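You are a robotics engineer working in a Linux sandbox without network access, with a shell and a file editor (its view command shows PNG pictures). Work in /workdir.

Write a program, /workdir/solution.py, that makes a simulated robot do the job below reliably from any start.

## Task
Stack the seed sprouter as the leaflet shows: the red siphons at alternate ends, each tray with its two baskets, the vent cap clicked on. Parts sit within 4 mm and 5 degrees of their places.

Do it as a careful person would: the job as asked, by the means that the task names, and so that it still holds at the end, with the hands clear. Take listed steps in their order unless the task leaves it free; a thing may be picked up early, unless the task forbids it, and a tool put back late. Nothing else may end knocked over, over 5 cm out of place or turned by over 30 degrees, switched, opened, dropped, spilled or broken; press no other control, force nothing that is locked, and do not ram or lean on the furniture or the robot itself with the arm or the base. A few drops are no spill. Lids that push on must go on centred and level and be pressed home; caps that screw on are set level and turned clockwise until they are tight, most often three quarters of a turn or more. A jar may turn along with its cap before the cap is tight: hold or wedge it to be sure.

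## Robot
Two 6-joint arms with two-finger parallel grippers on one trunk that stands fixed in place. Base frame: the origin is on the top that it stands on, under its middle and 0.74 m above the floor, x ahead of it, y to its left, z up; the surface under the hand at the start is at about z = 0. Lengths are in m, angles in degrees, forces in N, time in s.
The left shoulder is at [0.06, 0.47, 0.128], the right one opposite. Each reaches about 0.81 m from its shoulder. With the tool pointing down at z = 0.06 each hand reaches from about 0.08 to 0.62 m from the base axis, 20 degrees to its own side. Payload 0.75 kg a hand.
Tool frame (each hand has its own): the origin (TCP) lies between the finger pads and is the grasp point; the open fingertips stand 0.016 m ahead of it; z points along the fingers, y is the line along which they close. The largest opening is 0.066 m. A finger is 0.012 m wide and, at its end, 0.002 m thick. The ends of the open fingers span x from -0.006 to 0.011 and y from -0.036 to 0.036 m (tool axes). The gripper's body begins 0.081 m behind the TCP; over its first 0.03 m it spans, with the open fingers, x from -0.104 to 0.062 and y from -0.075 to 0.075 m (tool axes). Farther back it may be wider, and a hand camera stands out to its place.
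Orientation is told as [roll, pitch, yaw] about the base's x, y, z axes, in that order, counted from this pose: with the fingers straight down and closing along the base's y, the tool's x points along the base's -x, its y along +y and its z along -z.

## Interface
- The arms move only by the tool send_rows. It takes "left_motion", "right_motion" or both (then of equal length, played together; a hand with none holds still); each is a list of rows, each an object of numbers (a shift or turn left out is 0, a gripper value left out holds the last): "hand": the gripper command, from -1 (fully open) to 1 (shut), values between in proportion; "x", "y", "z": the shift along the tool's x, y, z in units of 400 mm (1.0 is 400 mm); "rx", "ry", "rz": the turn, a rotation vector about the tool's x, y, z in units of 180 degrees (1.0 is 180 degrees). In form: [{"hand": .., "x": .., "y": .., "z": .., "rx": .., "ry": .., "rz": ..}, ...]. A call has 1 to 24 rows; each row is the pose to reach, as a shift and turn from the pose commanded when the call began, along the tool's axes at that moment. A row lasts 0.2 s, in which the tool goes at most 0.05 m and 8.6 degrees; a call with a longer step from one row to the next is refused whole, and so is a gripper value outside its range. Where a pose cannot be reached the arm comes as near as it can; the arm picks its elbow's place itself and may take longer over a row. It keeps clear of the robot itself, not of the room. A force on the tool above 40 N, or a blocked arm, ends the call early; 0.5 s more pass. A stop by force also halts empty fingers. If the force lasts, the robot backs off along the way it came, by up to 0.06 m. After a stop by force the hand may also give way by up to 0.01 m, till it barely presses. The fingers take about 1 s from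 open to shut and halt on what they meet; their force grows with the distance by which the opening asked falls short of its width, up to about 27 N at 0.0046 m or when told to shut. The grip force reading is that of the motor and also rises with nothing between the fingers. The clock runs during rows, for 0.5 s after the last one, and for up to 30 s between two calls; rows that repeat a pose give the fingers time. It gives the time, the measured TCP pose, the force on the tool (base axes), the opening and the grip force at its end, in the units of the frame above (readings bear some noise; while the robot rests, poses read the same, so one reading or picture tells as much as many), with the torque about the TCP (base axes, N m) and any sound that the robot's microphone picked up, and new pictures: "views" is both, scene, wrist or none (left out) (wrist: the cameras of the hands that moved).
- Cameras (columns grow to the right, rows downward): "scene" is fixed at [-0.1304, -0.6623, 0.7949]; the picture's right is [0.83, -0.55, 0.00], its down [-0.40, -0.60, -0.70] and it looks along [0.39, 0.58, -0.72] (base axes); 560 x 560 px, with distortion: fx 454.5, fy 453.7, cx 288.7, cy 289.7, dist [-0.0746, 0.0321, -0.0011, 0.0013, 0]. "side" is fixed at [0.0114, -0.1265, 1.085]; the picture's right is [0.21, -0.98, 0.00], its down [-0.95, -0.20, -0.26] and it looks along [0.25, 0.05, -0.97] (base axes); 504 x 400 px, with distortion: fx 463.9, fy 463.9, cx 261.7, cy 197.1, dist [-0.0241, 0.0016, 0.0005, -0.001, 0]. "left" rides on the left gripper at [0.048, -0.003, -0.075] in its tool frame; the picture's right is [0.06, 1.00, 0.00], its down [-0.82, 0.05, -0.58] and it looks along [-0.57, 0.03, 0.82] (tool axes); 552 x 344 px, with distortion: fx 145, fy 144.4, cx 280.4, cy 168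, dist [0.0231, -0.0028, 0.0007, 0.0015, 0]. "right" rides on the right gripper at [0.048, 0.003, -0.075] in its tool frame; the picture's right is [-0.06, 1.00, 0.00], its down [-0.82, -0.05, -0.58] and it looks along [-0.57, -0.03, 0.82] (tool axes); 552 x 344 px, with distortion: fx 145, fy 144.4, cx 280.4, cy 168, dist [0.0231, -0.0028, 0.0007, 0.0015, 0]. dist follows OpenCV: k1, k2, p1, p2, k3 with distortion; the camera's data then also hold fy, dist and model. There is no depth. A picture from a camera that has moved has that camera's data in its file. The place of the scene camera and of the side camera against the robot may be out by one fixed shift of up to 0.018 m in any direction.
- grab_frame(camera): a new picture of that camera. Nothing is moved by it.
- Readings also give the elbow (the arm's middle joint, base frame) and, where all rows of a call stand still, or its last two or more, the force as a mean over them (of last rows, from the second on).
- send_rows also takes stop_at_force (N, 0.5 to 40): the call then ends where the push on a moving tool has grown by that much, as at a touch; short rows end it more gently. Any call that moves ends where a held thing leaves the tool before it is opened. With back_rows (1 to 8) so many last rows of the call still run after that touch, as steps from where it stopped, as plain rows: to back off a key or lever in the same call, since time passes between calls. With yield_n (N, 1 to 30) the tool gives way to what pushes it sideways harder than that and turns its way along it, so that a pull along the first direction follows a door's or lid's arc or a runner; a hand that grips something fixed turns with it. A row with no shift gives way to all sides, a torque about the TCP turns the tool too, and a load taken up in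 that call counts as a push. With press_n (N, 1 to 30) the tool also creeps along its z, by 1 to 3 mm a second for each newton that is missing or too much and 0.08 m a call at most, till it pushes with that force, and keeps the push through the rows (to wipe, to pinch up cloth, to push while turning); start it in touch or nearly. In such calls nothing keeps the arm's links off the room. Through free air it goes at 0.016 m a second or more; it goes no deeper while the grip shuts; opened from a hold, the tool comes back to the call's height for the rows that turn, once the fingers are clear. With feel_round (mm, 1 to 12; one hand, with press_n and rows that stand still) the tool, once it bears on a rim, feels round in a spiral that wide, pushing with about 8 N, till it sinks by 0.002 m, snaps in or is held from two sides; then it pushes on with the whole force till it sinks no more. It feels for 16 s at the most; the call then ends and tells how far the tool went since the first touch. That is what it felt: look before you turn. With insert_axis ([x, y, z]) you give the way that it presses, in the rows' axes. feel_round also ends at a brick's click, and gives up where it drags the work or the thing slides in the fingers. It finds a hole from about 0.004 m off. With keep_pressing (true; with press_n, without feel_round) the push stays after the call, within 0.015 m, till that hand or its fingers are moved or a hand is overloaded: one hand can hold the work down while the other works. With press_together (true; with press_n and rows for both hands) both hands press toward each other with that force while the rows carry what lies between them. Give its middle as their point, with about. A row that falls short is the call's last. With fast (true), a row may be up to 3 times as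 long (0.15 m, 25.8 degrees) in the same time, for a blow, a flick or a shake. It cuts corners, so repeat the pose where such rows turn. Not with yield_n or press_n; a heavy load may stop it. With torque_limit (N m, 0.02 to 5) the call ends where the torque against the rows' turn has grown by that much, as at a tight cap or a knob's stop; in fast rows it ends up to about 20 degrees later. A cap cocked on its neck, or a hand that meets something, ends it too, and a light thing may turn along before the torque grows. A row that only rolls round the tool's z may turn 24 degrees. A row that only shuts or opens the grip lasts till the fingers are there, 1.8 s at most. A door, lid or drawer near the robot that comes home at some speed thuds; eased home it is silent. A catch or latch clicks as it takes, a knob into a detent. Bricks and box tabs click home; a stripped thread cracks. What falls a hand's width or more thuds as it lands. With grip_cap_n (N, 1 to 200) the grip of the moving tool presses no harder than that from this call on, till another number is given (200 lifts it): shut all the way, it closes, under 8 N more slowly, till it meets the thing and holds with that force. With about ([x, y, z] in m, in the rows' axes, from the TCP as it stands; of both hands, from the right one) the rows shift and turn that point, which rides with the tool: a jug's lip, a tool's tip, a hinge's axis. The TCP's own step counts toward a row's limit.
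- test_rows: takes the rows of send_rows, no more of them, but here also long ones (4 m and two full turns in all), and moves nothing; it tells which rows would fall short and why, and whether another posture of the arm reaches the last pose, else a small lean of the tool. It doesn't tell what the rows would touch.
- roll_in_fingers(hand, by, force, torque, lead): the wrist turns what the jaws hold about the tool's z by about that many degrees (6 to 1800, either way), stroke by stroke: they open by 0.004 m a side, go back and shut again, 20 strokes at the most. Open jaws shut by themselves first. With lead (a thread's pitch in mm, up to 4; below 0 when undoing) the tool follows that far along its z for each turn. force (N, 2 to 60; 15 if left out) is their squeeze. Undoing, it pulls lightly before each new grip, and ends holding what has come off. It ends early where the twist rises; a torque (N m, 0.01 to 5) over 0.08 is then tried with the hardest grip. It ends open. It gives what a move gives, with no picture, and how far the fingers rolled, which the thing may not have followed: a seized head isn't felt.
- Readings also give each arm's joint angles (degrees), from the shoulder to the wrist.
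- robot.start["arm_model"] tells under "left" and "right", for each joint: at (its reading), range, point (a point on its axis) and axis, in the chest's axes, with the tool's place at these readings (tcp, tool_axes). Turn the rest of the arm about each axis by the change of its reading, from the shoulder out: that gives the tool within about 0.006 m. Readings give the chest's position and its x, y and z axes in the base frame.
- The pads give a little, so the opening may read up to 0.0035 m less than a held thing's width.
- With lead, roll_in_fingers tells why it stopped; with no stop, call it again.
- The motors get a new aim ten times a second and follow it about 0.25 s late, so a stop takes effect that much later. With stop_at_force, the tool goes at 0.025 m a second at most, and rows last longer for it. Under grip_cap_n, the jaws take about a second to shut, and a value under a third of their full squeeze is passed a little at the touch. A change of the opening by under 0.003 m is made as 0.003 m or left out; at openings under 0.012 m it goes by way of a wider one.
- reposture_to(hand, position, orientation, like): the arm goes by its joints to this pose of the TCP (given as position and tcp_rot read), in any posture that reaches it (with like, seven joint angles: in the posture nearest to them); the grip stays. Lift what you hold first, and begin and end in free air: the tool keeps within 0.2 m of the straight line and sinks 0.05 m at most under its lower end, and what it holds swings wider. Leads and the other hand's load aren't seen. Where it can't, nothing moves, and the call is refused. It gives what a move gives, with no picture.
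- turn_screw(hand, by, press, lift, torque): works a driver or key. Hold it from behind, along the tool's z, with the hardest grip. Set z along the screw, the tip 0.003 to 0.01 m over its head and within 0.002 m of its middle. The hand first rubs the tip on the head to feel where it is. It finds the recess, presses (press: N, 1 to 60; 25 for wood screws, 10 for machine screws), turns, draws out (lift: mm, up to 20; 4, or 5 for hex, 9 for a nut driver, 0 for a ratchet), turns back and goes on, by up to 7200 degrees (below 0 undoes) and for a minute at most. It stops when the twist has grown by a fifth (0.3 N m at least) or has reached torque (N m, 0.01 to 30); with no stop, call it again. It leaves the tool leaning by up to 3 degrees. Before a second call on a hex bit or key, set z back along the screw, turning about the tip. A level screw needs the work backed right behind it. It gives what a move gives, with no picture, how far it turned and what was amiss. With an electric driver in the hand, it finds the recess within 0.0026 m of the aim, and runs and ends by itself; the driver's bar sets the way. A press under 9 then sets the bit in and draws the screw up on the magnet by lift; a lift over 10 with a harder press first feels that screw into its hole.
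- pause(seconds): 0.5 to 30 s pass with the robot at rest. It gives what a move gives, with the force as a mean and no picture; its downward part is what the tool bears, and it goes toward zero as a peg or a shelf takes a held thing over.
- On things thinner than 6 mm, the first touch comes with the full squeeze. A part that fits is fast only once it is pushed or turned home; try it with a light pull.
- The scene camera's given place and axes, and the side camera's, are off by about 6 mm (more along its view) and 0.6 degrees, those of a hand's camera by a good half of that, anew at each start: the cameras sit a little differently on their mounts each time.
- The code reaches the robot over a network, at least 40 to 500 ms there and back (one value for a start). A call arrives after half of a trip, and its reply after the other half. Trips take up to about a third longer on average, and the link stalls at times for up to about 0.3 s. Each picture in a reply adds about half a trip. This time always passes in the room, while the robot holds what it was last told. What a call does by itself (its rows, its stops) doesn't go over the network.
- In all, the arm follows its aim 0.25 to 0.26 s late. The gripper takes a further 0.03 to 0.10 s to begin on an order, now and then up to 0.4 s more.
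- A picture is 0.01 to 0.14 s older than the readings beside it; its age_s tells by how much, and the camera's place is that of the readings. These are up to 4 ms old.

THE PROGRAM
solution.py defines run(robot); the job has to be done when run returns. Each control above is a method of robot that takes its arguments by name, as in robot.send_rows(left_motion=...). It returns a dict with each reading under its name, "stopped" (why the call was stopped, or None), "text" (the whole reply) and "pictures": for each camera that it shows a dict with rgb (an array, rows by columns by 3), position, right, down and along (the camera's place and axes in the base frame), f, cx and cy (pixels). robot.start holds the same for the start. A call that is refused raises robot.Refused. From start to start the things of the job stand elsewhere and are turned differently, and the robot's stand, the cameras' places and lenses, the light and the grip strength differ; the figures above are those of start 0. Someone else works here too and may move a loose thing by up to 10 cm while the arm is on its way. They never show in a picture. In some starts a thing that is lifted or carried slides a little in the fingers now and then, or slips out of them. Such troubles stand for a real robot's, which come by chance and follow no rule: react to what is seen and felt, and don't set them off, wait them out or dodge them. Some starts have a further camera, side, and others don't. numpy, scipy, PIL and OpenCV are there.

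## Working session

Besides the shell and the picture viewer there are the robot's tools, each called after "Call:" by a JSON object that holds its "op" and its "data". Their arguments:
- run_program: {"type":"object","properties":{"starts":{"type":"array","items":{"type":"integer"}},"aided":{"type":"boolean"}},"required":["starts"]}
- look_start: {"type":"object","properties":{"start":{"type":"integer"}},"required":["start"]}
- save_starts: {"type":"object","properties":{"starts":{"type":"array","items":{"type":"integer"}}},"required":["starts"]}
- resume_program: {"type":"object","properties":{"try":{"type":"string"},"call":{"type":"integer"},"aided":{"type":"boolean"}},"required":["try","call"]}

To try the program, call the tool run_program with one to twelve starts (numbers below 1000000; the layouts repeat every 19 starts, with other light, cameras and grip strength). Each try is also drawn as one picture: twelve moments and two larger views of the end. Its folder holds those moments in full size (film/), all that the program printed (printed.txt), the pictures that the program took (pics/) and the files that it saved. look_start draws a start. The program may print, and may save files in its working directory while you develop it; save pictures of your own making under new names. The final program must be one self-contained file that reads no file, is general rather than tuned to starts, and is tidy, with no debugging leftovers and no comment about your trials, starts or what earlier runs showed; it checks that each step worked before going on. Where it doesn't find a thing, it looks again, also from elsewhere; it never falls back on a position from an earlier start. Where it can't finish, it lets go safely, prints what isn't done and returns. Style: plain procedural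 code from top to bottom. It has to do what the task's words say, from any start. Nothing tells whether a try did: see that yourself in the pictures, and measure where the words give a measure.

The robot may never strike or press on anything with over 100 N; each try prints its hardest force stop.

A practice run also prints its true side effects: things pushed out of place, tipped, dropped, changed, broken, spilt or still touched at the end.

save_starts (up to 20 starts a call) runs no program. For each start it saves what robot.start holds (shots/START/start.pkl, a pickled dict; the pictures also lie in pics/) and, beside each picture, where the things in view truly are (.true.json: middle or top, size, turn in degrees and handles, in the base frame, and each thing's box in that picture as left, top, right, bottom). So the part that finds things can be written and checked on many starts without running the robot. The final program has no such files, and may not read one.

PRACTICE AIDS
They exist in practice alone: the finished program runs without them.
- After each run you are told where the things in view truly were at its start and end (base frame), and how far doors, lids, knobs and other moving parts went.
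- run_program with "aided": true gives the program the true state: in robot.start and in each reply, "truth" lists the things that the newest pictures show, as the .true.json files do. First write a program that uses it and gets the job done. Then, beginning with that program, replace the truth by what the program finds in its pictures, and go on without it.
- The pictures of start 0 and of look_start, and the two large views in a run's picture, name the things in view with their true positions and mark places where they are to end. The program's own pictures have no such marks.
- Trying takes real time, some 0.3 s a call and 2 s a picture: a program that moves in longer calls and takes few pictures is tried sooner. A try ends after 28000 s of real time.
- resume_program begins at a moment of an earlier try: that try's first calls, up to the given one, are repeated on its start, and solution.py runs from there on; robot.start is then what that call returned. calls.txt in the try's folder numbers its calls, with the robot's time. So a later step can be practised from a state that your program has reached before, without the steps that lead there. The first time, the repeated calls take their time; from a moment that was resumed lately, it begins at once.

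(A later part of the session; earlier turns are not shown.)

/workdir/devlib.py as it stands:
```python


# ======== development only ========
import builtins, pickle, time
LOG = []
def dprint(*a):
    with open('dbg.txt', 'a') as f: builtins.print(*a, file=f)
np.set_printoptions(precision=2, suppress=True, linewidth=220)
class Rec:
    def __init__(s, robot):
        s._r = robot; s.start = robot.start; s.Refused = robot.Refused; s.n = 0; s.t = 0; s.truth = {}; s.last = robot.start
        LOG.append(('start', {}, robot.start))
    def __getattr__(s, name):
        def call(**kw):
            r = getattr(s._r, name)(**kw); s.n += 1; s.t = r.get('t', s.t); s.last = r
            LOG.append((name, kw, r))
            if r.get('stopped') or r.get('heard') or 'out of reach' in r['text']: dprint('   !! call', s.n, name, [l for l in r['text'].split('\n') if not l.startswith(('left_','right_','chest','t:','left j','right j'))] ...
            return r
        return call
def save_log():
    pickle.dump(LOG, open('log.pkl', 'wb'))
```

```bash
cd /workdir; cat src/p8*.py
```

```text
# ---------------------------------------------------------------- taking and setting down

# How far a thing is over its seat when it first meets the part that takes it.
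MOUTH = {"tray": 6 * MM, "lid": 6 * MM, "basket": 37 * MM, "siphon": 18 * MM, "cap": 18 * MM}
# How far its foot may seem to be over its seat, in mm: while it is held, and once it is let go.
PROUD = {"tray": (3.5, 2.8), "lid": (3.5, 4), "basket": (5.5, 5.5), "siphon": (5.5, 5.5)}
# Where a thing is tried next when it is caught at the mouth: ahead and to the left, in mm.
NUDGES = ((1.4, 0), (-1.4, 0), (0, 1.2), (0, -1.2), (2.6, 0), (-2.6, 0), (0, 0))


def confirm(robot, arm, thing):
    """Looks whether a thing is still where it is thought to be."""
    before = thing["T"]
    loosen_node(thing, spread(1.5, 0, 0, 1.5))
    view = look(robot, arm)
    if is_gone(thing) or has_tumbled(view, thing):
        if thing["base"] is TABLE or len(thing["tried"]) > 1:
            lose(thing)
            if discover(view, thing["sort"]):
                track(view)
        raise Trouble(f"the {thing['sort']} is not where it was")
    if before[:3, 0] @ thing["T"][:3, 0] < 0:
        raise Trouble(f"the {thing['sort']} lies the other way round")


def rise(robot, arm):
    glide(robot, arm, raised(tool_pose(arm), HOVER), 15 * MM)


def pick(robot, plan):
    arm, thing, grip = plan["arm"], plan["thing"], plan["grip"]
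    depth = depth_of(thing, thing["base"])
    arm["plan"] = plan
    set_grip(robot, arm, plan["opening"])
    travel(robot, arm, reach(arm, hover(arm, thing["T"] @ grip)))
    confirm(robot, arm, thing)
    glide(robot, arm, raised(thing["T"] @ grip, depth))
    confirm(robot, arm, thing)
    settle(robot, arm, raised(thing["T"] @ grip, depth), 2.5)
    glide(robot, arm, thing["T"] @ grip)
    settle(robot, arm, thing["T"] @ grip, 1.5)
    set_grip(robot, arm, 0)
    if not is_holding(arm):
        raise Trouble(f"the fingers did not close on the {thing['sort']}")
    thing["T"] = thing["T"] @ upright(0, 0, 0, plan["skew"])
    if thing["base"] is TABLE:
        thing["home"] = thing["T"]
    # While it still stands, its height tells how far it is from the camera.
    loosen_node(thing, spread(1.2, 0.1, 0.4, 4 if plan["skew"] else 1.5))
    reset_node(thing, predict(look(robot, arm), thing)[0], spread(0.4, 0.3, 0.3, 0.4))
    thing["hand"], arm["held"] = arm, thing
    rise(robot, arm)
    thing.update(base=TABLE, inside=None)
    loosen_grip(arm, 0.3, 0.5)
    look(robot, arm)


def target(plan, lift):
    """The tool pose at which the held thing is by lift over its seat."""
    seat = pose(plan["nudge"]) @ plan["base"]["T"] @ plan["seat"]
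    return raised(seat @ inv(in_hand(plan["arm"])), lift)


def misfit(plan):
    """The pose of a thing in the frame of its seat."""
    return inv(plan["base"]["T"] @ plan["seat"]) @ world_pose(plan["thing"])


def is_seated(plan):
    thing, T = plan["thing"], misfit(plan)
    high = apply(T, thing["body"]["corners"] * (1, 1, 0))[:, 2].max()
    held, free = np.array(PROUD[thing["kind"]]) * MM
    if thing["hand"]:
        return high < held and norm(T[:2, 3]) < 4 * MM + norm(plan["nudge"])
    return high < free and norm(T[:2, 3]) < 4 * MM


def lower(robot, plan, mouth):
    """Brings the held thing to the mouth of its seat, and down in short steps while it follows."""
    arm, is_cap = plan["arm"], plan["thing"]["kind"] == "cap" and plan["base"] is not TABLE
    glide(robot, arm, target(plan, mouth + 6 * MM))
    look(robot, arm)
    settle(robot, arm, swung(arm, target(plan, mouth - 1 * MM), 7 * MM))
    lift = max(mouth - 7 * MM, -4 * MM) if mouth > 10 * MM else -4 * MM
    dip(robot, arm, target(plan, lift))
    if is_cap and misfit(plan)[2, 3] < lift + 3.5 * MM:
        glide(robot, arm, swung(arm, target(plan, 0), 5 * MM), 5 * MM)
        dip(robot, arm, target(plan, -3 * MM))
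        press_home(robot, arm)
    while not is_cap and lift > -3 * MM and misfit(plan)[2, 3] < lift + 3.5 * MM:
        lift = max(lift - 8 * MM, -3 * MM)
        glide(robot, arm, target(plan, lift), 5 * MM, learn=False)
    if plan["thing"]["kind"] in TIERS:
        loosen_grip(arm, 0.5, 1.5)
    look(robot, arm, touched=True)


def insert(robot, plan):
    """Lowers the held thing until it is home. If it is caught, it is tried a little to one side.

    A tier that stays on the rim is left there: once it is let go, the cameras see better what is amiss.
    A thing that the camera has lost may have swung in the fingers, and is not tried further.
    """
    arm, thing, kind = plan["arm"], plan["thing"], plan["thing"]["kind"]
    mouth = MOUTH[kind]
    for attempt, (ahead, left) in enumerate(NUDGES):
        arm["snapped"] = False
        lower(robot, plan, mouth)
        if arm["snapped"] if kind == "cap" else is_seated(plan):
            return
        lean = (world_pose(thing) - plan["base"]["T"])[:3, 2] * (1, 1, 0)
        if kind in TIERS and misfit(plan)[2, 3] < mouth + 3 * MM and (norm(lean) < 1 * DEG or attempt > 1):
            return
        if kind in TIERS or kind == "basket" and norm(lean) > 1.5 * DEG:
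            plan["nudge"] = plan["nudge"] + lean / norm(lean) * 1.2 * MM
        else:
            # Ahead is the hand's forward way; for a basket it is away from the divider.
            outward = plan["base"]["T"][:2, :2] @ plan["seat"][:2, 3]
            x, y = outward if kind == "basket" else -tool_pose(arm)[:2, 0]
            plan["nudge"] = apply(upright(0, 0, 0, np.arctan2(y, x)), np.array([ahead, left, 0]) * MM)
        glide(robot, arm, raised(tool_pose(arm), mouth + 10 * MM - misfit(plan)[2, 3]))
        loosen_grip(arm, 0.5, 2)
        loosen_stack(1, 0.6)
        look(robot, arm, touched=True)
        if attempt and is_gone(thing):
            break
    raise Trouble(f"the {thing['sort']} does not go home")


def confirm_stack(robot, arm, base):
    for doubt in (0.7, 5):
        loosen_stack(doubt, doubt / 2)
        look(robot, arm)
        if not is_gone(base) or sum(map(in_sight, stacked())) > 1:
            return
    if base["kind"] == "dish":
        lose(base)
    raise Trouble("the stack is not where it was")


def inspect(robot, plan):
    """Looks whether a thing that was let go is in its seat."""
    thing = plan["thing"]
    thing["placed"] = True
    loosen_stack(1, 0.6)
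    look(robot, plan["arm"])
    if not in_sight(thing):
        loosen_node(thing, spread(3, 3, 3, 3))
        look(robot, plan["arm"])
    if thing["kind"] in TIERS and not is_gone(thing):
        inspect_tier(robot, plan)
    else:
        thing["placed"] = thing["kind"] == "cap" or is_seated(plan) and not is_gone(thing)
    # The inner basket has room to stand off the divider. If it does, it is set down once more.
    if thing["kind"] == "basket" and thing["placed"] and not thing["aim"].any():
        if abs(misfit(plan)[0, 3]) > 2.7 * MM:
            aim_anew(plan, 1)


def aim_anew(plan, share):
    """Marks a thing that is off its seat to be set down again, aimed back by a share of its offset."""
    thing = plan["thing"]
    offset = (thing["T"] - plan["base"]["T"] @ plan["seat"])[:3, 3] * (1, 1, 0)
    thing.update(placed=False, aim=plan["nudge"] - share * np.clip(offset, -4 * MM, 4 * MM))


def inspect_tier(robot, plan):
    """A tier that rides on the rim shows it best from the side."""
    thing, base = plan["thing"], plan["base"]
    thing["placed"] = False
    loosen_node(thing, spread(0.5, 1, 1, 0.3))
    for arm in nearer_first():
        if look_from_front(robot, arm, thing):
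            break
    if is_seated(plan):
        thing["placed"] = True
        jacobian = np.zeros((6, len(FILTER["cov"])))
        jacobian[:, thing["at"]] = np.eye(6)
        jacobian[:, base["at"]] = -adjoint(inv(thing["T"]) @ base["T"])
        narrow_filter(jacobian, spread(0.8, 0.2, 0.1, 0.6), -twist(misfit(plan)))
        for covered in [other for other in THINGS if other["inside"] is base]:
            forget(covered)
    else:
        aim_anew(plan, 0.5)


def place(robot, plan):
    arm, thing, base = plan["arm"], plan["thing"], plan["base"]
    aside = pose(-X * 30 * MM * (thing["kind"] in TIERS and base is not TABLE))
    travel(robot, arm, reach(arm, hover(arm, target(plan, 0) @ aside)))
    thing["inside"] = base if is_inside(thing, base) else None
    if base is TABLE:
        look(robot, arm)
        lower(robot, plan, 0)
    else:
        confirm_stack(robot, arm, base)
        insert(robot, plan)
    let_go(robot, plan)
    rise(robot, arm)
    arm["plan"] = None
    if base is not TABLE:
        inspect(robot, plan)


def let_go(robot, plan):
    arm, thing, base = plan["arm"], plan["thing"], plan["base"]
    T = world_pose(thing)
    if base is TABLE:
        if thing["kind"] in FALLEN and tilt_of(T) > 45 * DEG:
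            T = T @ upright(0, 0, 0, np.arctan2(T[2, 1], T[2, 0])) @ inv(righted(thing))
            kind = thing["kind"].replace("lying ", "").replace("upturned", "lying")
            thing.update(kind=kind, shape=SHAPES[kind], body=BODIES[kind], tried=[])
        reset_node(thing, upright(*T[:2, 3], 0, yaw_of(T)), spread(2, 0.05, 0.02, 2))
    else:
        reset_node(thing, T, spread(1.2, 1.5, 1.2, 1.2))
    thing.update(hand=None, base=base)
    arm["held"] = None
    set_grip(robot, arm, plan["thickness"] + 12 * MM)


def park(robot, plan):
    """Sets the held thing down on a free spot, or else where it was taken from."""
    arm, thing = plan["arm"], plan["thing"]
    spots = list(free_spots(thing))
    for limit, places in ((3, spots), (np.inf, [thing["home"]] + spots)):
        for spot in places:
            cost, turn = best_turn(arm, thing, spot, TABLE, inv(in_hand(arm)), plan["opening"])
            spot = spot @ upright(0, 0, 0, turn)
            if cost < limit and way_to(arm, reach(arm, hover(arm, spot @ inv(in_hand(arm))))):
                place(robot, dict(plan, base=TABLE, seat=spot, nudge=np.zeros(3)))
                return
    raise Trouble(f"there is no room for the {thing['sort']}")


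def recover(robot):
    """After a trouble: lifts the hand clear, and sets down what it still holds."""
    for arm in ARMS.values():
        plan = arm["plan"]
        if plan is None:
            continue
        plan["thing"]["tried"].append(plan["key"])
        take_readings(arm, robot.pause(seconds=1))
        if arm["held"] and not is_holding(arm):
            lose(arm["held"])
            arm["held"] = None
        if not arm["held"]:
            set_grip(robot, arm, plan["opening"])
        if clearance(arm, arm["q"], carried_points(arm)) < 15 * MM:
            rise(robot, arm)
        if arm["held"]:
            find_dish(robot)
            park(robot, plan)
        arm["plan"] = None


# ---------------------------------------------------------------- the job

def find_dish(robot):
    if tiers():
        return
    search(robot, "dish", 1)
    if not of_sort("dish"):
        raise Trouble("the dish is not to be seen")
    dish = of_sort("dish")[0]
    dish["placed"] = True
    if dish["T"][1, 0] > 0:
        turn_about(dish)


def find_parts(robot, first):
    """Searches for those parts of the steps from first on whose places are not known."""
    needed = [sort for sort, _ in STEPS[first:]]
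    for sort in SORTS:
        if len(loose(sort)) < needed.count(sort):
            search(robot, sort, needed.count(sort))


def clear_the_way(robot):
    """Moves those parts aside that would be hard to get at once the stack has grown."""
    for sort in SORTS:
        for step, thing in assign(sort, 0):
            plan = choose(thing, step)
            if plan and plan["base"] is TABLE:
                try:
                    recover(robot)
                    pick(robot, plan)
                    place(robot, plan)
                except (Trouble, robot.Refused) as trouble:
                    print(f"{trouble}; going on")


def do_step(robot, step):
    sort = STEPS[step][0]
    recover(robot)
    find_parts(robot, step)
    if not loose(sort):
        raise Trouble(f"no {sort} is to be seen")
    astray = [thing for thing in loose(sort) if thing["base"] is not TABLE]
    thing = astray[0] if astray else assign(sort, step)[0][1]
    plan = choose(thing, step)
    if plan is None:
        lose(thing)
        raise Trouble(f"there is no way to the {sort}")
    pick(robot, plan)
    place(robot, plan)
    return thing["placed"]


def stack_up(robot):
    """Gives the steps that are not done."""
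    for step in range(len(STEPS)):
        for _ in range(12):
            try:
                if do_step(robot, step):
                    break
            except (Trouble, robot.Refused) as trouble:
                print(f"{trouble}; trying again")
        else:
            return STEPS[step:]
    return []


def lean_of_stack(robot):
    """Looks at the stack with both hands. Gives how far the lid is seen to be off the dish's axis."""
    for lowest in range(len(tiers())):
        loosen_stack(1.2, 0.4, lowest)
    dish, lid = tiers()[0], tiers()[-1]
    seen = False
    for arm in nearer_first():
        seen |= look_from_front(robot, arm, lid) and in_sight(dish) and in_sight(lid)
    offset = apply(inv(dish["T"]), lid["T"][:3, 3]) * (1, 1, 0)
    return dish["T"][:3, :3] @ offset if seen else np.zeros(3)


def nudge_lid(robot, shift):
    """Shuts the fingers on the vent cap a little to one side of it, which takes the lid along."""
    cap = of_sort("vent cap")[0]
    goal = upright(*(tiers()[-1]["T"] @ STEPS[-1][1])[:3, 3] + shift, np.arctan2(shift[1], shift[0]))
    point, _, [(_, _, opening, _)] = GRIPS["cap"]
    best = (np.inf, None, None)
    for pitch in np.array([0, 8, -8, 16, -16, 24, -24, 32, -32]) * DEG:
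        for spin in np.array([90, -90, 75, -75, 105, -105]) * DEG:
            for arm in ARMS.values():
                T = goal @ hand_at(*np.array(point) * MM, spin, pitch) @ inv(PAD)
                cost = (pitch / (16 * DEG)) ** 2 + 8 * abs(np.cos(spin))
                if cost < best[0]:
                    cost += stance_cost(arm, T, finger_points(opening * MM), [cap, tiers()[-1]], 22 * MM)
                    best = min(best, (cost, arm, T), key=lambda choice: choice[0])
    _, arm, T = best
    if arm is None:
        raise Trouble("there is no way to the vent cap")
    grip = inv(tiers()[-1]["T"]) @ T
    set_grip(robot, arm, opening * MM)
    travel(robot, arm, reach(arm, hover(arm, T)))
    look(robot, arm)
    glide(robot, arm, raised(tiers()[-1]["T"] @ grip, 22 * MM))
    look(robot, arm)
    glide(robot, arm, tiers()[-1]["T"] @ grip)
    settle(robot, arm, tiers()[-1]["T"] @ grip)
    set_grip(robot, arm, 0)
    set_grip(robot, arm, opening * MM)
    rise(robot, arm)


def straighten(robot):
    """Each tier has a little play on the one below. Where that adds up, the lid is brought back."""
    for _ in range(3):
        lean = lean_of_stack(robot)
        if norm(lean) < 1.3 * MM:
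            return
        nudge_lid(robot, -lean / norm(lean) * min(norm(lean) + 0.5 * MM, 4 * MM))


def run(robot):
    for name in ("left", "right"):
        ARMS[name] = make_arm(robot.start, name)
    left_over = STEPS
    try:
        survey(robot)
        find_dish(robot)
        find_parts(robot, 0)
        clear_the_way(robot)
        left_over = stack_up(robot)
        if not left_over:
            straighten(robot)
    except (Trouble, robot.Refused) as trouble:
        print(trouble)
    for _ in range(3):
        try:
            recover(robot)
            for arm in ARMS.values():
                rest(robot, arm)
            break
        except (Trouble, robot.Refused) as trouble:
            print(trouble)
    print("Not stacked: " + ", ".join(sort for sort, _ in left_over) if left_over else "The sprouter is stacked.")
```

```bash
cd /workdir; cat runs/036_start137/printed.txt; tail -n 22 runs/036_start137/calls.txt; ls runs/036_start137; cat runs/036_start139/printed.txt
```

```text
the siphon is not where it was; trying again
the right arm has no free way; trying again
the right arm has no free way; trying again
the right arm has no free way; trying again
the right arm has no free way; trying again
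the right arm has no free way; trying again
the right arm has no free way; trying again
the right arm has no free way; trying again
the right arm has no free way; trying again
the right arm has no free way; trying again
the right arm has no free way; trying again
the right arm has no free way; trying again
the right arm has no free way
the right arm has no free way
the right arm has no free way
Not stacked: siphon, lid, vent cap
371 817.3 s send_rows
372 818.8 s send_rows
373 820.8 s send_rows
374 822.2 s send_rows
375 823.7 s send_rows
376 825.1 s send_rows
377 826.6 s send_rows
378 827.8 s send_rows
379 828.8 s send_rows
380 830.6 s send_rows
381 832.7 s send_rows
382 833.7 s send_rows
383 836.1 s send_rows
384 842.5 s send_rows
385 843.5 s send_rows
386 845.7 s send_rows
387 846.7 s send_rows
388 848.9 s pause
389 849.9 s send_rows
390 865.2 s send_rows
391 867.8 s send_rows
392 870.2 s send_rows
calls.txt
film
film.png
pics
printed.txt
solution.py
the right arm was stopped on its way; going on
The sprouter is stacked.
```

```bash
cd /workdir; cat src/p2*.py; cat src/p6*.py
```

```text
# ---------------------------------------------------------------- the arms

# Joints: waist, shoulder, elbow, forearm roll, wrist pitch, wrist roll; all 0 points straight up.
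AXES = (Z, Y, Y, Z, Y, Z)
DOWN = np.diag([-1.0, 1.0, -1.0])
OPEN = 0.066
ARMS = {}


def make_arm(start, name):
    model = start["arm_model"][name]
    points = np.array(model["point"] + [model["tcp"]]) + start["chest position"]
    upper, fore, hand = (norm(points[b] - points[a]) for a, b in ((1, 3), (3, 5), (5, 7)))
    arm = dict(name=name, side=np.sign(points[1, 1]), shoulder=points[1], held=None,
               offsets=(0, 0, upper, fore, 0, 0), lengths=(upper, fore, hand),
               trim=np.zeros((2, 6)), synced=False, resting=False, snapped=False, plan=None)
    take_readings(arm, start)
    arm["mount"] = inv(arm["read"]) @ camera_pose(start["pictures"][name])
    errors = [spread(4, 4, 1.0, 0.1)]
    for axis, offset in zip(AXES, (1.5, 2, 2, 2.5, 2.5, 3)):
        errors.append(np.diag(np.r_[np.full(3, 0.6 * MM), (0.2 + axis * offset) * DEG]) ** 2)
    errors += [spread(3, 3, 0.4, 0.4), spread(0, 0, 0, 0)]
    arm["errors"] = [add_node({}, np.eye(4), cov) for cov in errors]
    # The joints' errors largely cancel at the fingertips.
    frames = chain(arm, arm["q"])
    jacobian = np.zeros((3, len(FILTER["cov"])))
    for node, frame in zip(arm["errors"], frames[:7]):
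        jacobian[:, node["at"]] = adjoint(inv(frames[7]) @ frame)[:3]
    narrow_filter(jacobian, np.eye(3) * (5 * MM) ** 2)
    return arm


def chain(arm, q, true=True):
    """The frames of the base, the six links and the tool: as they truly lie, or as read."""
    errors = [node["T"] for node in arm["errors"]] if true else [np.eye(4)] * 7
    frames = [pose(arm["shoulder"]) @ errors[0]]
    for axis, offset, angle, error in zip(AXES, arm["offsets"], q, errors[1:]):
        frames.append(frames[-1] @ pose(Z * offset, axis * angle) @ error)
    return frames + [frames[-1] @ pose(Z * arm["lengths"][2])]


def tool_pose(arm):
    return chain(arm, arm["q"])[-1]


def model_joints(arm, T):
    """The joints of the error-free arm for a tool pose; stretched if it is out of reach."""
    upper, fore, hand = arm["lengths"]
    wrist = T[:3, 3] - hand * T[:3, 2] - arm["shoulder"]
    bend = np.arccos(np.clip((wrist @ wrist - upper ** 2 - fore ** 2) / (2 * upper * fore), -1, 1))
    waist = np.arctan2(wrist[1], wrist[0])
    lean = np.arctan2(norm(wrist[:2]), wrist[2])
    lean -= np.arctan2(fore * np.sin(bend), upper + fore * np.cos(bend))
    R = (pose(turn=Z * waist) @ pose(turn=Y * (lean + bend)))[:3, :3].T @ T[:3, :3]
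    return np.array([waist, lean, bend, np.arctan2(R[1, 2], R[0, 2]),
                     np.arccos(np.clip(R[2, 2], -1, 1)), np.arctan2(R[2, 1], -R[2, 0])])


def true_joints(arm, T, rounds):
    """The readings at which the tool truly stands at T."""
    aim = T
    q = model_joints(arm, aim)
    for _ in range(rounds):
        aim = chain(arm, q, true=False)[-1] @ inv(chain(arm, q)[-1]) @ T
        q = model_joints(arm, aim)
    return q


def joints_for(arm, T, rounds=3):
    q = true_joints(arm, T, rounds)
    return q if room_in_joints(q) > 0 else None


def reach(arm, T):
    q = joints_for(arm, T)
    if q is None:
        raise Trouble(f"the {arm['name']} arm does not reach")
    return q


def room_in_joints(q):
    low = np.array([-140, -50, 14, -120, 15, -171]) * DEG
    high = np.array([140, 78, 155, 120, 122, 171]) * DEG
    return min((q - low).min(), (high - q).min())


def take_readings(arm, reply):
    name = arm["name"]
    arm["read"] = pose(reply[name + "_position"])
    turn = Rotation.from_euler("xyz", reply[name + "_tcp_rot"], degrees=True)
    arm["read"][:3, :3] = turn.as_matrix() @ DOWN
    arm["q"] = model_joints(arm, arm["read"])
    arm["width"], arm["push"] = reply[name + "_width"], reply[name + "_force"][2]
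    arm["snapped"] |= "snap" in str(reply.get("heard"))


def lead(arm, q, way):
    """How far each joint's command has to lie from it to move it up (way 1), down (-1) or not (0)."""
    out = arm["lengths"][0] * np.sin(q[1]) + arm["lengths"][1] * np.sin(q[1] + q[2])
    up = np.array([0.1, 0.3 - 1.2 * out, 0, 0.15, 0.15, 0.12]) * DEG + arm["trim"][0]
    down = np.array([-0.1, -0.15 - 5 * out, -0.8, -0.15, -0.3, -0.2]) * DEG + arm["trim"][1]
    return (up + down) / 2 + way * (up - down) / 2


def reposture(robot, arm, q):
    """Goes to the joints q by a command that does not depend on the one before."""
    order = q + lead(arm, q, np.sign(q - arm["q"]))
    T = chain(arm, order, true=False)[-1]
    angles = Rotation.from_matrix(T[:3, :3] @ DOWN).as_euler("xyz", degrees=True)
    reply = robot.reposture_to(hand=arm["name"], position=T[:3, 3].tolist(),
                               orientation=angles.tolist())
    take_readings(arm, reply)
    arm.update(order=order, synced=not reply["stopped"])


def send(robot, arm, orders):
    """Commands the joints orders, one a row."""
    for first in range(0, len(orders), 24):
        part = orders[first:first + 24]
        base = inv(chain(arm, arm["order"], true=False)[-1])
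        steps = [twist(base @ chain(arm, q, true=False)[-1]) / np.repeat([0.4, np.pi], 3)
                 for q in part]
        rows = [dict(zip(("x", "y", "z", "rx", "ry", "rz"), step.tolist())) for step in steps]
        reply = robot.send_rows(**{arm["name"] + "_motion": rows})
        take_readings(arm, reply)
        arm["order"] = part[-1]
        if reply["stopped"] or "out of reach" in reply["text"]:
            arm.update(order=arm["q"], synced=False)
            raise Trouble(f"the {arm['name']} arm was stopped on its way")


def follow(robot, arm, path, step=40 * MM, learn=True):
    """Moves through the joint readings in path, at most step a row.

    A joint that is to stand still is commanded to the middle of its friction, where it sticks best.
    """
    orders, before = [arm["order"]], arm["q"]
    for q in path:
        way = np.sign(q - before) * (abs(q - before) > 1e-5)
        begin, end = before + lead(arm, before, way), q + lead(arm, q, way)
        count = rows_needed(arm, before, q, step)
        for order in np.linspace(begin, end, count + 1)[1:]:
            parts = rows_needed(arm, orders[-1], order, 48 * MM, 8.4 * DEG)
            orders += list(np.linspace(orders[-1], order, parts + 1)[1:])
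        before = q
    send(robot, arm, orders[1:] + orders[-1:])
    if learn:
        missing = np.clip(path[-1] - arm["q"], -0.6 * DEG, 0.6 * DEG)
        arm["trim"] += 0.3 * missing * [way > 0, way < 0]


def rows_needed(arm, a, b, step, turn=7 * DEG):
    tools = [chain(arm, a + (b - a) * s, true=False)[-1] for s in np.linspace(0, 1, 5)]
    moves = [twist(inv(p) @ q) for p, q in zip(tools, tools[1:])]
    return 1 + int(4 * max(max(norm(m[:3]) / step, norm(m[3:]) / turn) for m in moves))


def set_grip(robot, arm, width):
    """Opens the fingers to width; 0 shuts them on what lies between."""
    row = dict(hand=float(np.clip(1 - 2 * width / OPEN, -1, 1)))
    take_readings(arm, robot.send_rows(**{arm["name"] + "_motion": [row]}))


# ---------------------------------------------------------------- choosing a grip

# The leaflet's steps: each sort of part, and its seat on the uppermost tier of the stack.
STEPS = [step for level, colour in enumerate(("green", "orange", "purple")) for step in (
    ("tray", upright(0, 0, 41 * MM, np.pi) if level else upright(0, 0, 47 * MM)),
    (colour + " basket", upright(-56.5 * MM, 0, 9 * MM)),
    (colour + " basket", upright(6.5 * MM, 0, 9 * MM)),
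    ("siphon", upright(STUB[0], 0, 9 * MM)))]
STEPS += [("lid", upright(0, 0, 41 * MM)), ("vent cap", upright(0, 0, 10 * MM))]
TIERS = ("dish", "tray", "lid")
TABLE = dict(kind="table", T=np.eye(4))
ANY_TURN = range(0, 360, 15)

# For each kind: the point that the pads take (the divider of a tray, the tab of a basket, the
# knob of the lid) in mm, the turns that leave the thing the same in degrees, and its grips.
# A grip is the hand's turn on the thing, the thickness held, the opening to come with, a cost.
GRIPS = {
    "tray": ((-25, 0, 23), (0,), [(90, 5.5, 28, 0), (-90, 5.5, 28, 0)]),
    "basket": ((0, 0, 23), (0, 180), [(90, 7, 26, 0), (0, 21, 38, 4)]),
    "siphon": ((0, 0, 18), ANY_TURN, [(0, 19, 34, 0)]),
    "lid": ((0, 0, 19), (0, 180), [(turn, 22, 44, 0) for turn in range(0, 180, 30)]),
    "cap": ((0, 0, 13), ANY_TURN, [(0, 32, 50, 0)]),
    "lying siphon": ((3.5, 0, 12), (0,), [(0, 19, 34, 0), (180, 19, 34, 0)]),
    "lying cap": ((3, 0, 16), (0,), [(0, 32, 50, 0), (180, 32, 50, 0)]),
    "upturned siphon": ((2, 0, 14.5), ANY_TURN, [(0, 19, 34, 0), (180, 19, 34, 0)]),
    "upturned cap": ((0, 0, 13), ANY_TURN, [(0, 32, 50, 0), (180, 32, 50, 0)]),
}
PITCHES = [0, 8, -8, 16, -16, 24, -24, 32, -32, 40, -40, 46, -46, 52]
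PAD = pose(np.array([3, 0, 8]) * MM)
HOVER = 60 * MM


def stacked():
    return [thing for thing in THINGS if thing["placed"]]


def tiers():
    return sorted((thing for thing in stacked() if thing["kind"] in TIERS), key=lambda thing: thing["T"][2, 3])


def loose(sort):
    return [thing for thing in of_sort(sort) if not thing["placed"]]


def hover(arm, T):
    return within_reach(arm, raised(T, HOVER))


def is_inside(thing, base):
    return base["kind"] == "tray" and thing["kind"] not in TIERS


def depth_of(thing, base):
    """How far the fingers have to go straight down to a thing that is on base."""
    return 45 * MM if is_inside(thing, base) else 22 * MM


def stance_cost(arm, T, points, near, depth):
    """What speaks against the tool going straight down by depth to T; inf if it cannot."""
    cost = 0
    for lift in (0, depth, HOVER):
        q = true_joints(arm, hover(arm, T) if lift == HOVER else raised(T, lift), 1)
        room = room_in_joints(q)
        if room < 2 * DEG:
            return np.inf
        gap = clearance(arm, q, points, near)
        if gap < 5 * MM:
            return np.inf
        cost = max(cost, (max(25 * MM - gap, 0) / (10 * MM)) ** 2
                   + (max(25 * DEG - room, 0) / (15 * DEG)) ** 2 + 6 * (room < 5 * DEG))
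    return cost


def best_turn(arm, thing, T, base, grip, opening, turns=None):
    """The cost and the turn of the best way to stand at a thing that is at T, on base."""
    near = [dict(thing, T=T), thing] if base is TABLE else [base, thing] + stacked()
    fingers, depth = finger_points(opening), depth_of(thing, base)
    best = (np.inf, 0)
    for turn in turns or GRIPS[thing["kind"]][1]:
        if best[0] > 0:
            tool = T @ upright(0, 0, 0, turn * DEG) @ grip
            best = min(best, (stance_cost(arm, tool, fingers, near, depth), turn * DEG))
    return best


def righted(thing):
    """The pose of a fallen thing on a spot of the mat, once it is a quarter turn nearer to upright."""
    T = pose(turn=-Y * np.pi / 2) @ pose(-thing["body"]["middle"])
    return raised(T, -apply(T, thing["body"]["corners"])[:, 2].min())


def best_plan(thing, start, base, seat, limit=np.inf, righting=False):
    """The best way to take a thing from start to its seat on base, if one costs less than limit."""
    point, turns, grips = GRIPS[thing["kind"]]
    tipped, turns = (righted(thing), ANY_TURN) if righting else (np.eye(4), turns)
    origin = thing["base"] if start is thing["T"] else TABLE
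    grips = [(grip, 0) for grip in grips]
    if thing["kind"] == "basket" and origin is TABLE:
        # As a last resort its tab is taken askew; it then turns in the closing fingers.
        grips += [(grips[0][0], skew * DEG) for skew in (20, -20)]
    plan = None
    for pitch in np.array(PITCHES) * DEG:
        for (spin, thickness, opening, grip_cost), skew in grips:
            grip = hand_at(*np.array(point) * MM, spin * DEG, pitch) @ inv(PAD)
            for arm in ARMS.values():
                key = (arm["name"], spin, pitch)
                cost = grip_cost + (pitch / (16 * DEG)) ** 2 + 10 * bool(skew)
                cost += sum(4 * (key[0] == old[0]) + 4 * (key == old) for old in thing["tried"])
                if cost >= limit or tilt_of(tipped @ grip) < 125 * DEG:
                    continue
                pick_cost, a = best_turn(arm, thing, start @ upright(0, 0, 0, skew), origin, grip, opening * MM)
                if cost + pick_cost >= limit:
                    continue
                place_cost, b = best_turn(arm, thing, base["T"] @ seat, base, tipped @ grip, opening * MM, turns)
                if cost + pick_cost + place_cost < limit:
                    limit = cost + pick_cost + place_cost
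                    plan = dict(arm=arm, thing=thing, grip=upright(0, 0, 0, skew + a) @ grip, base=base,
                                seat=seat @ upright(0, 0, 0, b) @ tipped @ upright(0, 0, 0, -a),
                                thickness=thickness * MM, opening=opening * MM, cost=limit, key=key,
                                skew=skew, nudge=thing["aim"])
    return plan


def free_spots(thing):
    """Upright poses on the mat with room around them, the handiest first."""
    here = world_pose(thing)
    points = load_points(thing, np.eye(4))
    grid = np.mgrid[0.1:0.47:0.03, -0.42:0.43:0.03].reshape(2, -1).T
    way = norm(grid - here[:2, 3], axis=1) + 2 * np.maximum(0.25 - norm(grid - tiers()[0]["T"][:2, 3], axis=1), 0)
    for x, y in grid[np.argsort(way)]:
        for turn in (0,) if thing["kind"] in ROUND else (0, 45, -45, 90):
            spot = upright(x, y, 0, yaw_of(here) + turn * DEG)
            if all(distance(other["body"], apply(inv(other["T"]) @ spot, points)).min() > 18 * MM
                   for other in THINGS if other is not thing and other["hand"] is None):
                yield spot


def grown_stack(step):
    """The tiers that will have been added to the stack when this step's turn comes."""
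    tower = tiers()
    for sort, seat in [(sort, seat) for sort, seat in STEPS[:step] if sort in TIERS][len(tower) - 1:]:
        tower.append(dict(new_thing(sort, tower[-1]["T"] @ seat), placed=True))
    return tower[len(tiers()):]


def plan_step(thing, start, step, limit=np.inf):
    """The best way from start to the seat of a step, with the stack as high as it will be by then.

    A thing that has fallen over is first righted where it is.
    """
    if thing["kind"] in FALLEN:
        return best_plan(thing, start, TABLE, start, limit, righting=True)
    added = grown_stack(step)
    THINGS.extend(added)
    plan = best_plan(thing, start, tiers()[-1], STEPS[step][1], limit)
    for tier in added:
        forget(tier)
    return plan


def plan_relay(thing, step, limit):
    """The best way to a free spot from which a thing can be stacked, if both cost less than limit."""
    least = 0
    if thing["base"] is TABLE:
        in_place = best_plan(thing, thing["T"], TABLE, thing["T"], 2 * limit)
        least = in_place["cost"] / 2 if in_place else np.inf
    best = None
    for count, spot in enumerate(free_spots(thing)):
        if limit < least + 2 + count / 8:
            break
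        onward = plan_step(thing, spot, step, limit - least)
        plan = onward and best_plan(thing, thing["T"], TABLE, spot, limit - onward["cost"])
        if plan:
            best, limit = plan, plan["cost"] + onward["cost"]
    return best


def cost_of(plan):
    return plan["cost"] if plan else 50


def choose(thing, step):
    """The plan for a thing: straight to its seat, or to a handier spot if that is much easier."""
    plan = plan_step(thing, thing["T"], step)
    if cost_of(plan) > 10:
        plan = plan_relay(thing, step, cost_of(plan) - 4) or plan
    return plan


def assign(sort, first):
    """Pairs the steps from first on that need a sort of part with the parts that suit them best."""
    steps = [step for step in range(first, len(STEPS)) if STEPS[step][0] == sort][:len(loose(sort))]
    if len(loose(sort)) < 2:
        return list(zip(steps, loose(sort)))
    costs = [[cost_of(plan_step(thing, thing["T"], step)) for thing in loose(sort)] for step in steps]
    return [(steps[i], loose(sort)[j]) for i, j in zip(*linear_sum_assignment(costs))]
```

```bash
cd /workdir; cat src/p7*.py; cat dev1.py; cat build.sh; cat rp.py; ls runs/036_start137/pics | tail -n 12; ls runs/036_start137/film
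```

```text
# ---------------------------------------------------------------- looking around

# Places of the left hand from which the table is surveyed: x, y, z, yaw and pitch.
SURVEY = [(0.33, 0.30, 0.21, 0, 25), (0.33, 0.10, 0.21, 15, 25), (0.34, 0.10, 0.20, 0, -5),
          (0.30, 0.12, 0.17, -40, 5), (0.27, 0.16, 0.17, -90, 5), (0.14, 0.17, 0.21, -130, 0),
          (0.17, 0.20, 0.23, -60, -10), (0.15, 0.20, 0.23, 0, 0), (0.26, 0.20, 0.19, 70, 0)]


def take_view(robot, arm):
    """A picture from the hand at rest, together with the arm's readings of that moment."""
    reply = robot.send_rows(**{arm["name"] + "_motion": [dict(z=0.0)]}, views="wrist")
    take_readings(arm, reply)
    return make_view(arm, reply["pictures"][arm["name"]])


def survey(robot):
    """Maps the table from both hands, which also calibrates the arms."""
    views = []
    for arm in ARMS.values():
        reposture(robot, arm, rest_joints(arm))
    for arm in ARMS.values():
        for x, y, z, yaw, pitch in SURVEY:
            T = hand_at(x, arm["side"] * y, z, arm["side"] * yaw * DEG, pitch * DEG)
            follow(robot, arm, [reach(arm, T)])
            views.append(take_view(robot, arm))
        follow(robot, arm, [rest_joints(arm)])
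        arm["resting"] = True
    study(views, [sort for sort in SORTS if SORTS[sort][2] not in COLOURLESS])
    find_leaflet(views)
    FILTER["cov"] *= 2
    study(views, list(SORTS))
    THINGS.extend([new_thing("foot", np.eye(4)), new_thing("pole", np.eye(4))])
    THINGS.extend(new_thing("turret", upright(*arm["shoulder"][:2])) for arm in ARMS.values())


def is_holding(arm):
    return -4 * MM < arm["width"] - arm["plan"]["thickness"] < 2 * MM


def look(robot, arm, touched=False):
    """Takes a picture and brings the filter up to date with it."""
    view = take_view(robot, arm)
    if arm["held"]:
        if not is_holding(arm):
            raise Trouble(f"the {arm['held']['sort']} has slipped")
        allow_for_slide(view, arm["held"], touched)
    track(view)
    return view


def allow_for_slide(view, held, touched):
    """Lets the filter move the held thing between the pads if the picture shows that it has slid.

    In free air it mostly sinks straight down; any other slide, which glare can feign, must show plainly.
    """
    loosen_node(held, spread(0.1, 0.1, 0.1, 0.1))
    steady = FILTER["cov"].copy()
    for firm in fit_outlines(view, [held])[0]:
        for sink, slide, swing, gain in ((5, 0.4, 1, 0.03), (0, 3, 5, 0.07 if touched else 0.2)):
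            loosen_node(held, spread(0, sink, 0, 0))
            loosen_grip(view["arm"], slide, swing)
            slid = fit_outlines(view, [held])[0][0]
            if (slid["support"] > SEEN and on_edge(slid).mean() > on_edge(firm).mean() + gain
                    and (not sink or slid["shift"][2] < -2 * MM)):
                return
            FILTER["cov"] = steady.copy()


def loosen_grip(arm, slide, swing):
    """The held thing may have slid along the pads and swung between them, by so many mm and degrees."""
    at_pads = adjoint(inv(in_hand(arm)) @ PAD)
    play = np.r_[np.array([0.6, 0.1, 1]) * slide * MM, np.array([0.15, 1, 0.15]) * swing * DEG]
    loosen_node(arm["held"], at_pads @ np.diag(play ** 2) @ at_pads.T)


def in_sight(thing):
    return bool(thing["fit"]) and thing["fit"]["support"] > SEEN


def is_gone(thing):
    return bool(thing["fit"]) and thing["fit"]["support"] < 0.4


def has_tumbled(view, thing):
    return (thing["sort"] in UPSET and thing["base"] is TABLE and bool(thing["fit"])
            and (not in_sight(thing) or is_reversed(view, thing, predict(view, thing)[0])))


def lose(thing):
    """Forgets a thing. If it is round and has slipped, or is missed a second time, it may have fallen over."""
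    if thing["kind"] in ROUND and (thing["hand"] or thing["sort"] in LOST):
        UPSET.add(thing["sort"])
    LOST[thing["sort"]] = dict(place=world_pose(thing)[:3, 3] * (1, 1, 0), tried=thing["tried"])
    forget(thing)


def loosen_stack(across, yaw, lowest=0):
    """A tier may have slid with all that is on it, by so many mm and degrees."""
    tier = tiers()[lowest]["T"]
    motion = np.zeros((len(FILTER["cov"]), 6))
    for thing in stacked():
        if thing["T"][2, 3] >= tier[2, 3]:
            motion[thing["at"]] = adjoint(inv(thing["T"]) @ tier)
    FILTER["cov"] += motion @ spread(across, 0, 0, yaw) @ motion.T


def lookouts(place):
    """Arms and joints from which a place on the table can be seen."""
    for turn in (0, 60, -60):
        for arm in sorted(ARMS.values(), key=lambda arm: norm(place - arm["shoulder"])):
            bearing = np.arctan2(*(place - arm["shoulder"])[1::-1]) + turn * DEG
            for height in (0.12, 0.18, 0.24):
                T = within_reach(arm, upright(*place, bearing) @ hand_at(-0.08, 0, height, 0, 12 * DEG))
                q = joints_for(arm, T)
                if (q is not None and room_in_joints(q) > 2 * DEG and norm(T[:2, 3] - place[:2]) < 0.25
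                        and clearance(arm, q, carried_points(arm)) > 25 * MM):
                    yield arm, q
                    break


def look_from_front(robot, arm, tier):
    """Looks steeply down on a tier and the near side of the stack. Tells whether the arm gets there."""
    top = apply(tier["T"], Z * tier["shape"][0]["corners"][:, 2].max())
    set_grip(robot, arm, OPEN)
    for back, height, pitch in ((0.11, 0.14, 20), (0.11, 0.12, 24), (0.11, 0.11, 26), (0.14, 0.12, 26)):
        camera = (hand_at(0, 0, 0, 0, pitch * DEG) @ arm["mount"])[:3, 3]
        for aside in np.array([0, 0.02, 0.04]) * arm["side"]:
            hand = hand_at(-back - camera[0], aside, height - camera[2], 0, pitch * DEG)
            q = joints_for(arm, upright(*top, -arm["side"] * 10 * DEG) @ hand)
            if (q is not None and room_in_joints(q) > 8 * DEG
                    and clearance(arm, q, carried_points(arm)) > 15 * MM and way_to(arm, q)):
                travel(robot, arm, q)
                look(robot, arm)
                return True
    return False


def nearer_first():
    return sorted(ARMS.values(), key=lambda arm: arm["resting"])


def search(robot, sort, count):
    """Looks from more places until so many loose parts of a sort are known."""
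    known = [thing["T"][:3, 3] for thing in loose(sort)] + [0.3 * X]
    near = LOST[sort]["place"] if sort in LOST else known[0]
    places = np.mgrid[0.1:0.62:0.17, -0.4:0.41:0.2, 0:1].reshape(3, -1).T
    for k, place in enumerate([near] + sorted(places, key=lambda place: norm(place - near))):
        for _, (arm, q) in zip(range(1 if k else 4), lookouts(place)):
            if len(loose(sort)) >= count:
                return
            if way_to(arm, q):
                travel(robot, arm, q)
                view = look(robot, arm)
                if discover(view, sort):
                    track(view)



import traceback
ROB=[None]
NAMES={'sprouter dish':'dish','sprouter tray':'tray','sprouter lid':'lid','green seed basket':'green basket','orange seed basket':'orange basket','purple seed basket':'purple basket','siphon cap':'siphon','vent cap':'vent cap','sprouter leaflet':'leaflet'}
def f6(t): return '[%5.1f %5.1f %5.1f |%5.1f %5.1f %5.1f]'%tuple(np.r_[t[:3]*1e3,t[3:]/DEG])
def wrapf(name,after=None,before=None):
    f=globals()[name]
    def w(*a,**k):
        if before: before(*a,**k)
        r=f(*a,**k)
        if after: after(r,*a,**k)
        return r
    globals()[name]=w
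def print(*a):
    dprint('PRINT',ROB[0].n,*a); builtins.print(*a)
CUR={}; REC=[]
def rel():
    return 'rel'+f6(twist(misfit(CUR['place']))) if 'place' in CUR else ''
def sup(t): return '-' if not t or not t.get('fit') else '%.2f/%.2f'%(t['fit']['support'],t['fit']['share'])
def trt(th):
    T=world_pose(th); c=[t for t in ROB[0].last.get('truth',[]) if NAMES.get(t['name'])==th['sort']]
    return min(c,key=lambda t:norm(np.array(t['centre'])-apply(T,th['body']['middle']))) if c else None
def tr(th):
    t=trt(th)
    return 'TRUE %s yaw %s tilt %s z %s'%(t['centre'][:2],t['yaw'],t['tilt'],t['foot_top_z']) if t else ''
def overlay(view,sc=2):
    im=cv2.resize(view['lens']['rgb'][...,::-1],None,fx=sc,fy=sc,interpolation=cv2.INTER_CUBIC)
    for t in THINGS:
        if not t['shape'] or t['hand'] not in (None,view['arm']): continue
        T=predict(view,t)[0]
        if T[2,3]<0.02 or norm(T[:3,3])>0.45: continue
        uv=visible_outline(view,t,T,neighbours(view,t))[0]
        for u in uv:
            x,y=np.round((u+0.5)*sc-0.5).astype(int); im[y,x]=(255,0,0) if t['hand'] else (0,255,255) if t['channel']!='pale' else (0,0,255)
        if len(uv) and t.get('fit'): cv2.putText(im,'%.2f'%t['fit']['support'],tuple((uv.mean(0)*sc).astype(int).tolist()),0,0.4,(255,0,255))
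    cv2.putText(im,str(ROB[0].n),(5,15),0,0.5,(0,255,0))
    return im[:280*sc]
def b_look(robot,arm,**k): CUR['held0']=arm['held']['T'].copy() if arm['held'] else None; CUR['slid']=False
def a_look(r,robot,arm,**k):
    cv2.imwrite('ov_%03d.jpg'%robot.n,overlay(r),[cv2.IMWRITE_JPEG_QUALITY,92])
    th=CUR.get('thing')
    if CUR.get('straight'):
        tt={round(t['foot_top_z'][0]*1e3):np.array(t['centre'][:2]) for t in ROB[0].last.get('truth',[]) if t['name'] in ('sprouter dish','sprouter tray','sprouter lid')}
        dprint('   side',robot.n,arm['name'],'sup',[sup(t) for t in tiers()],'est',[((t['T'][:2,3]-tiers()[0]['T'][:2,3])*1e3).round(1).tolist() for t in tiers()[1:]],'true',[((tt[k]-tt[0])*1e3).round().tolist() for k in sorted(tt) if k] if 0 in tt else '',tt.get(0,np.zeros(1))*1e3); return
    if th is None: dprint('   look',robot.n); return
    base=CUR['place']['base'] if 'place' in CUR else None
    dprint('   look',robot.n,'thing',sup(th),'base',sup(base),rel(),('SLID' if CUR['slid'] else 'd')+f6(twist(inv(CUR['held0'])@arm['held']['T'])) if arm['held'] else '',tr(th))
    REC.append(dict(n=robot.n,sort=th['sort'],held=bool(arm['held']),sup=th['fit'] and th['fit']['support'],bsup=base and base.get('fit') and base['fit']['support'],rel=twist(misfit(CUR['place'])) if base else None,true=trt(th),btrue=trt(base) if base and base is not TABLE else None,slid=CUR['slid'],T=world_pose(th),B=base and base['T'],seat=base and CUR['place']['seat']))
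wrapf('look',a_look,b_look)
def a_slide(r,view,held,*a): CUR['slid']=np.trace(FILTER['cov'][held['at'],held['at']][:3,:3])>(3.2*MM)**2
wrapf('allow_for_slide',a_slide)
def b_pick(robot,plan):
    CUR.clear(); CUR.update(thing=plan['thing'],plan=plan); dprint('PICK',plan['thing']['sort'],'('+plan['thing']['kind']+')','RIGHT'*int(tilt_of(plan['seat'])>1),plan['thing']['T'][:3,3].round(3).tolist(),plan['arm']['name'],plan['key'][1],round(plan['key'][2]/DEG),'cost %.1f'%plan['cost'],'call',robot.n,'t',robot.t)
wrapf('pick',None,b_pick)
def b_place(robot,plan): CUR['place']=plan; dprint('  PLACE on',plan['base']['kind'],'call',robot.n)
wrapf('place',lambda r,robot,plan:dprint('  DONE',plan['thing']['sort'],plan['thing']['placed']),b_place)
wrapf('lower',None,lambda robot,plan,m:dprint('  LOWER nudge',plan['nudge']*1e3))
def b_settle(robot,arm,T,*a): CUR['n']=robot.n; CUR['m']=miss(arm,arm['q'],T)
wrapf('settle',lambda r,robot,arm,T,*a:robot.n>CUR['n'] and dprint('   settle',robot.n-CUR['n'],f6(CUR['m']),'->',f6(miss(arm,arm['q'],T))),b_settle)
wrapf('dip',lambda r,robot,arm,T,*a,**k:dprint('   dip',robot.n,rel(),'lag %.1f'%(-miss(arm,arm['q'],T)[2]*1e3),'F',robot.last.get(arm['name']+'_force')))
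wrapf('glide',lambda r,robot,arm,T,*a,**k:k.get('learn') is False and dprint('   step',robot.n,rel(),'lag %.1f'%(-miss(arm,arm['q'],T)[2]*1e3),'F',robot.last.get(arm['name']+'_force')))
wrapf('press_home',lambda r,robot,arm:dprint('   pressed',robot.n,arm['snapped'],rel(),[(x[2].get(arm['name']+'_force'),x[2].get('heard')) for x in LOG[CUR['n']:]]),lambda robot,arm:CUR.update(n=robot.n))
wrapf('set_grip',lambda r,robot,arm,w:w==0 and dprint('   grip %.1f'%(arm['width']*1e3)))
wrapf('survey',lambda r,robot:dprint('SURVEY',[(t['sort'] or t['kind'],t['seen'],t['missed']) for t in THINGS]))
wrapf('discover',lambda r,view,sort,*a:r and ROB[0].n>42 and dprint('   FOUND',sort,[(t['kind'],t['T'][:2,3].round(3).tolist(),round(yaw_of(t['T'])/DEG)) for t in r]))
wrapf('detour',lambda r,*a:dprint('   detour',r and len(r)))
wrapf('lean_of_stack',lambda r,robot:dprint('LEAN',r*1e3,'call',robot.n),lambda robot:(CUR.clear(),CUR.update(straight=1)))
wrapf('look_from_front',lambda r,robot,arm,t:CUR.get('straight') or dprint('   front',arm['name'],r))
wrapf('nudge_lid',None,lambda robot,s:dprint('NUDGE',s*1e3,'call',robot.n))
_run=run
def run(robot):
    robot=ROB[0]=Rec(robot)
    try: _run(robot)
    except Exception: dprint('CRASH',traceback.format_exc())
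    dprint('END t',robot.t,'calls',robot.n,'cpu',time.process_time())
    save_log(); pickle.dump(REC,open('rec.pkl','wb'))
#!/bin/bash
cd /workdir; cat src/p*.py devlib.py "$@" > solution.py; python -m pyflakes solution.py 2>/dev/null; python -c "import ast;ast.parse(open('solution.py').read())"
# deterministic replay of a logged run with the same solution; snapshots the state before each look and pick
import sys,pickle,os,cv2
sol,run=sys.argv[1:3]; last=int(sys.argv[3]) if len(sys.argv)>3 else 10**9
L=pickle.load(open(f'runs/{run}/log.pkl','rb')); src=open(sol).read()
os.makedirs(f'tmp/snap/{run}',exist_ok=True); os.chdir(f'tmp/snap/{run}')
g={'__name__':'s'}; exec(compile(src,'/workdir/'+sol,'exec'),g)
class Fake:
    class Refused(Exception): pass
    start=L[0][2]; n=0
    def __getattr__(s,name):
        def call(**kw):
            s.n+=1
            if s.n>=len(L) or s.n>last: os._exit(0)
            if L[s.n][0]!=name: print('DIVERGED',s.n,name,L[s.n][0]); os._exit(0)
            return L[s.n][2]
        return call
F=Fake()
def snap(tag):
    for t in g['THINGS']: t['fit']=None if tag=='pick' else t.get('fit')
    pickle.dump({k:g[k] for k in ('THINGS','FILTER','ARMS','TABLE','CUR')},open(f'{tag}_{F.n+(tag=="look"):03d}.pkl','wb'))
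g['wrapf']('pick',None,lambda robot,plan:(g['CUR'].update(next=plan),snap('pick')))
g['wrapf']('look',None,lambda *a,**k:snap('look'))
g['run'](F)
408_right.json
408_right.png
410_right.json
410_right.png
426_right.json
426_right.png
429_right.json
429_right.png
432_right.json
432_right.png
434_right.json
434_right.png
00_0s.png
01_28s.png
02_67s.png
03_126s.png
04_161s.png
05_206s.png
06_289s.png
07_363s.png
08_452s.png
09_562s.png
10_774s.png
11_870s.png
```

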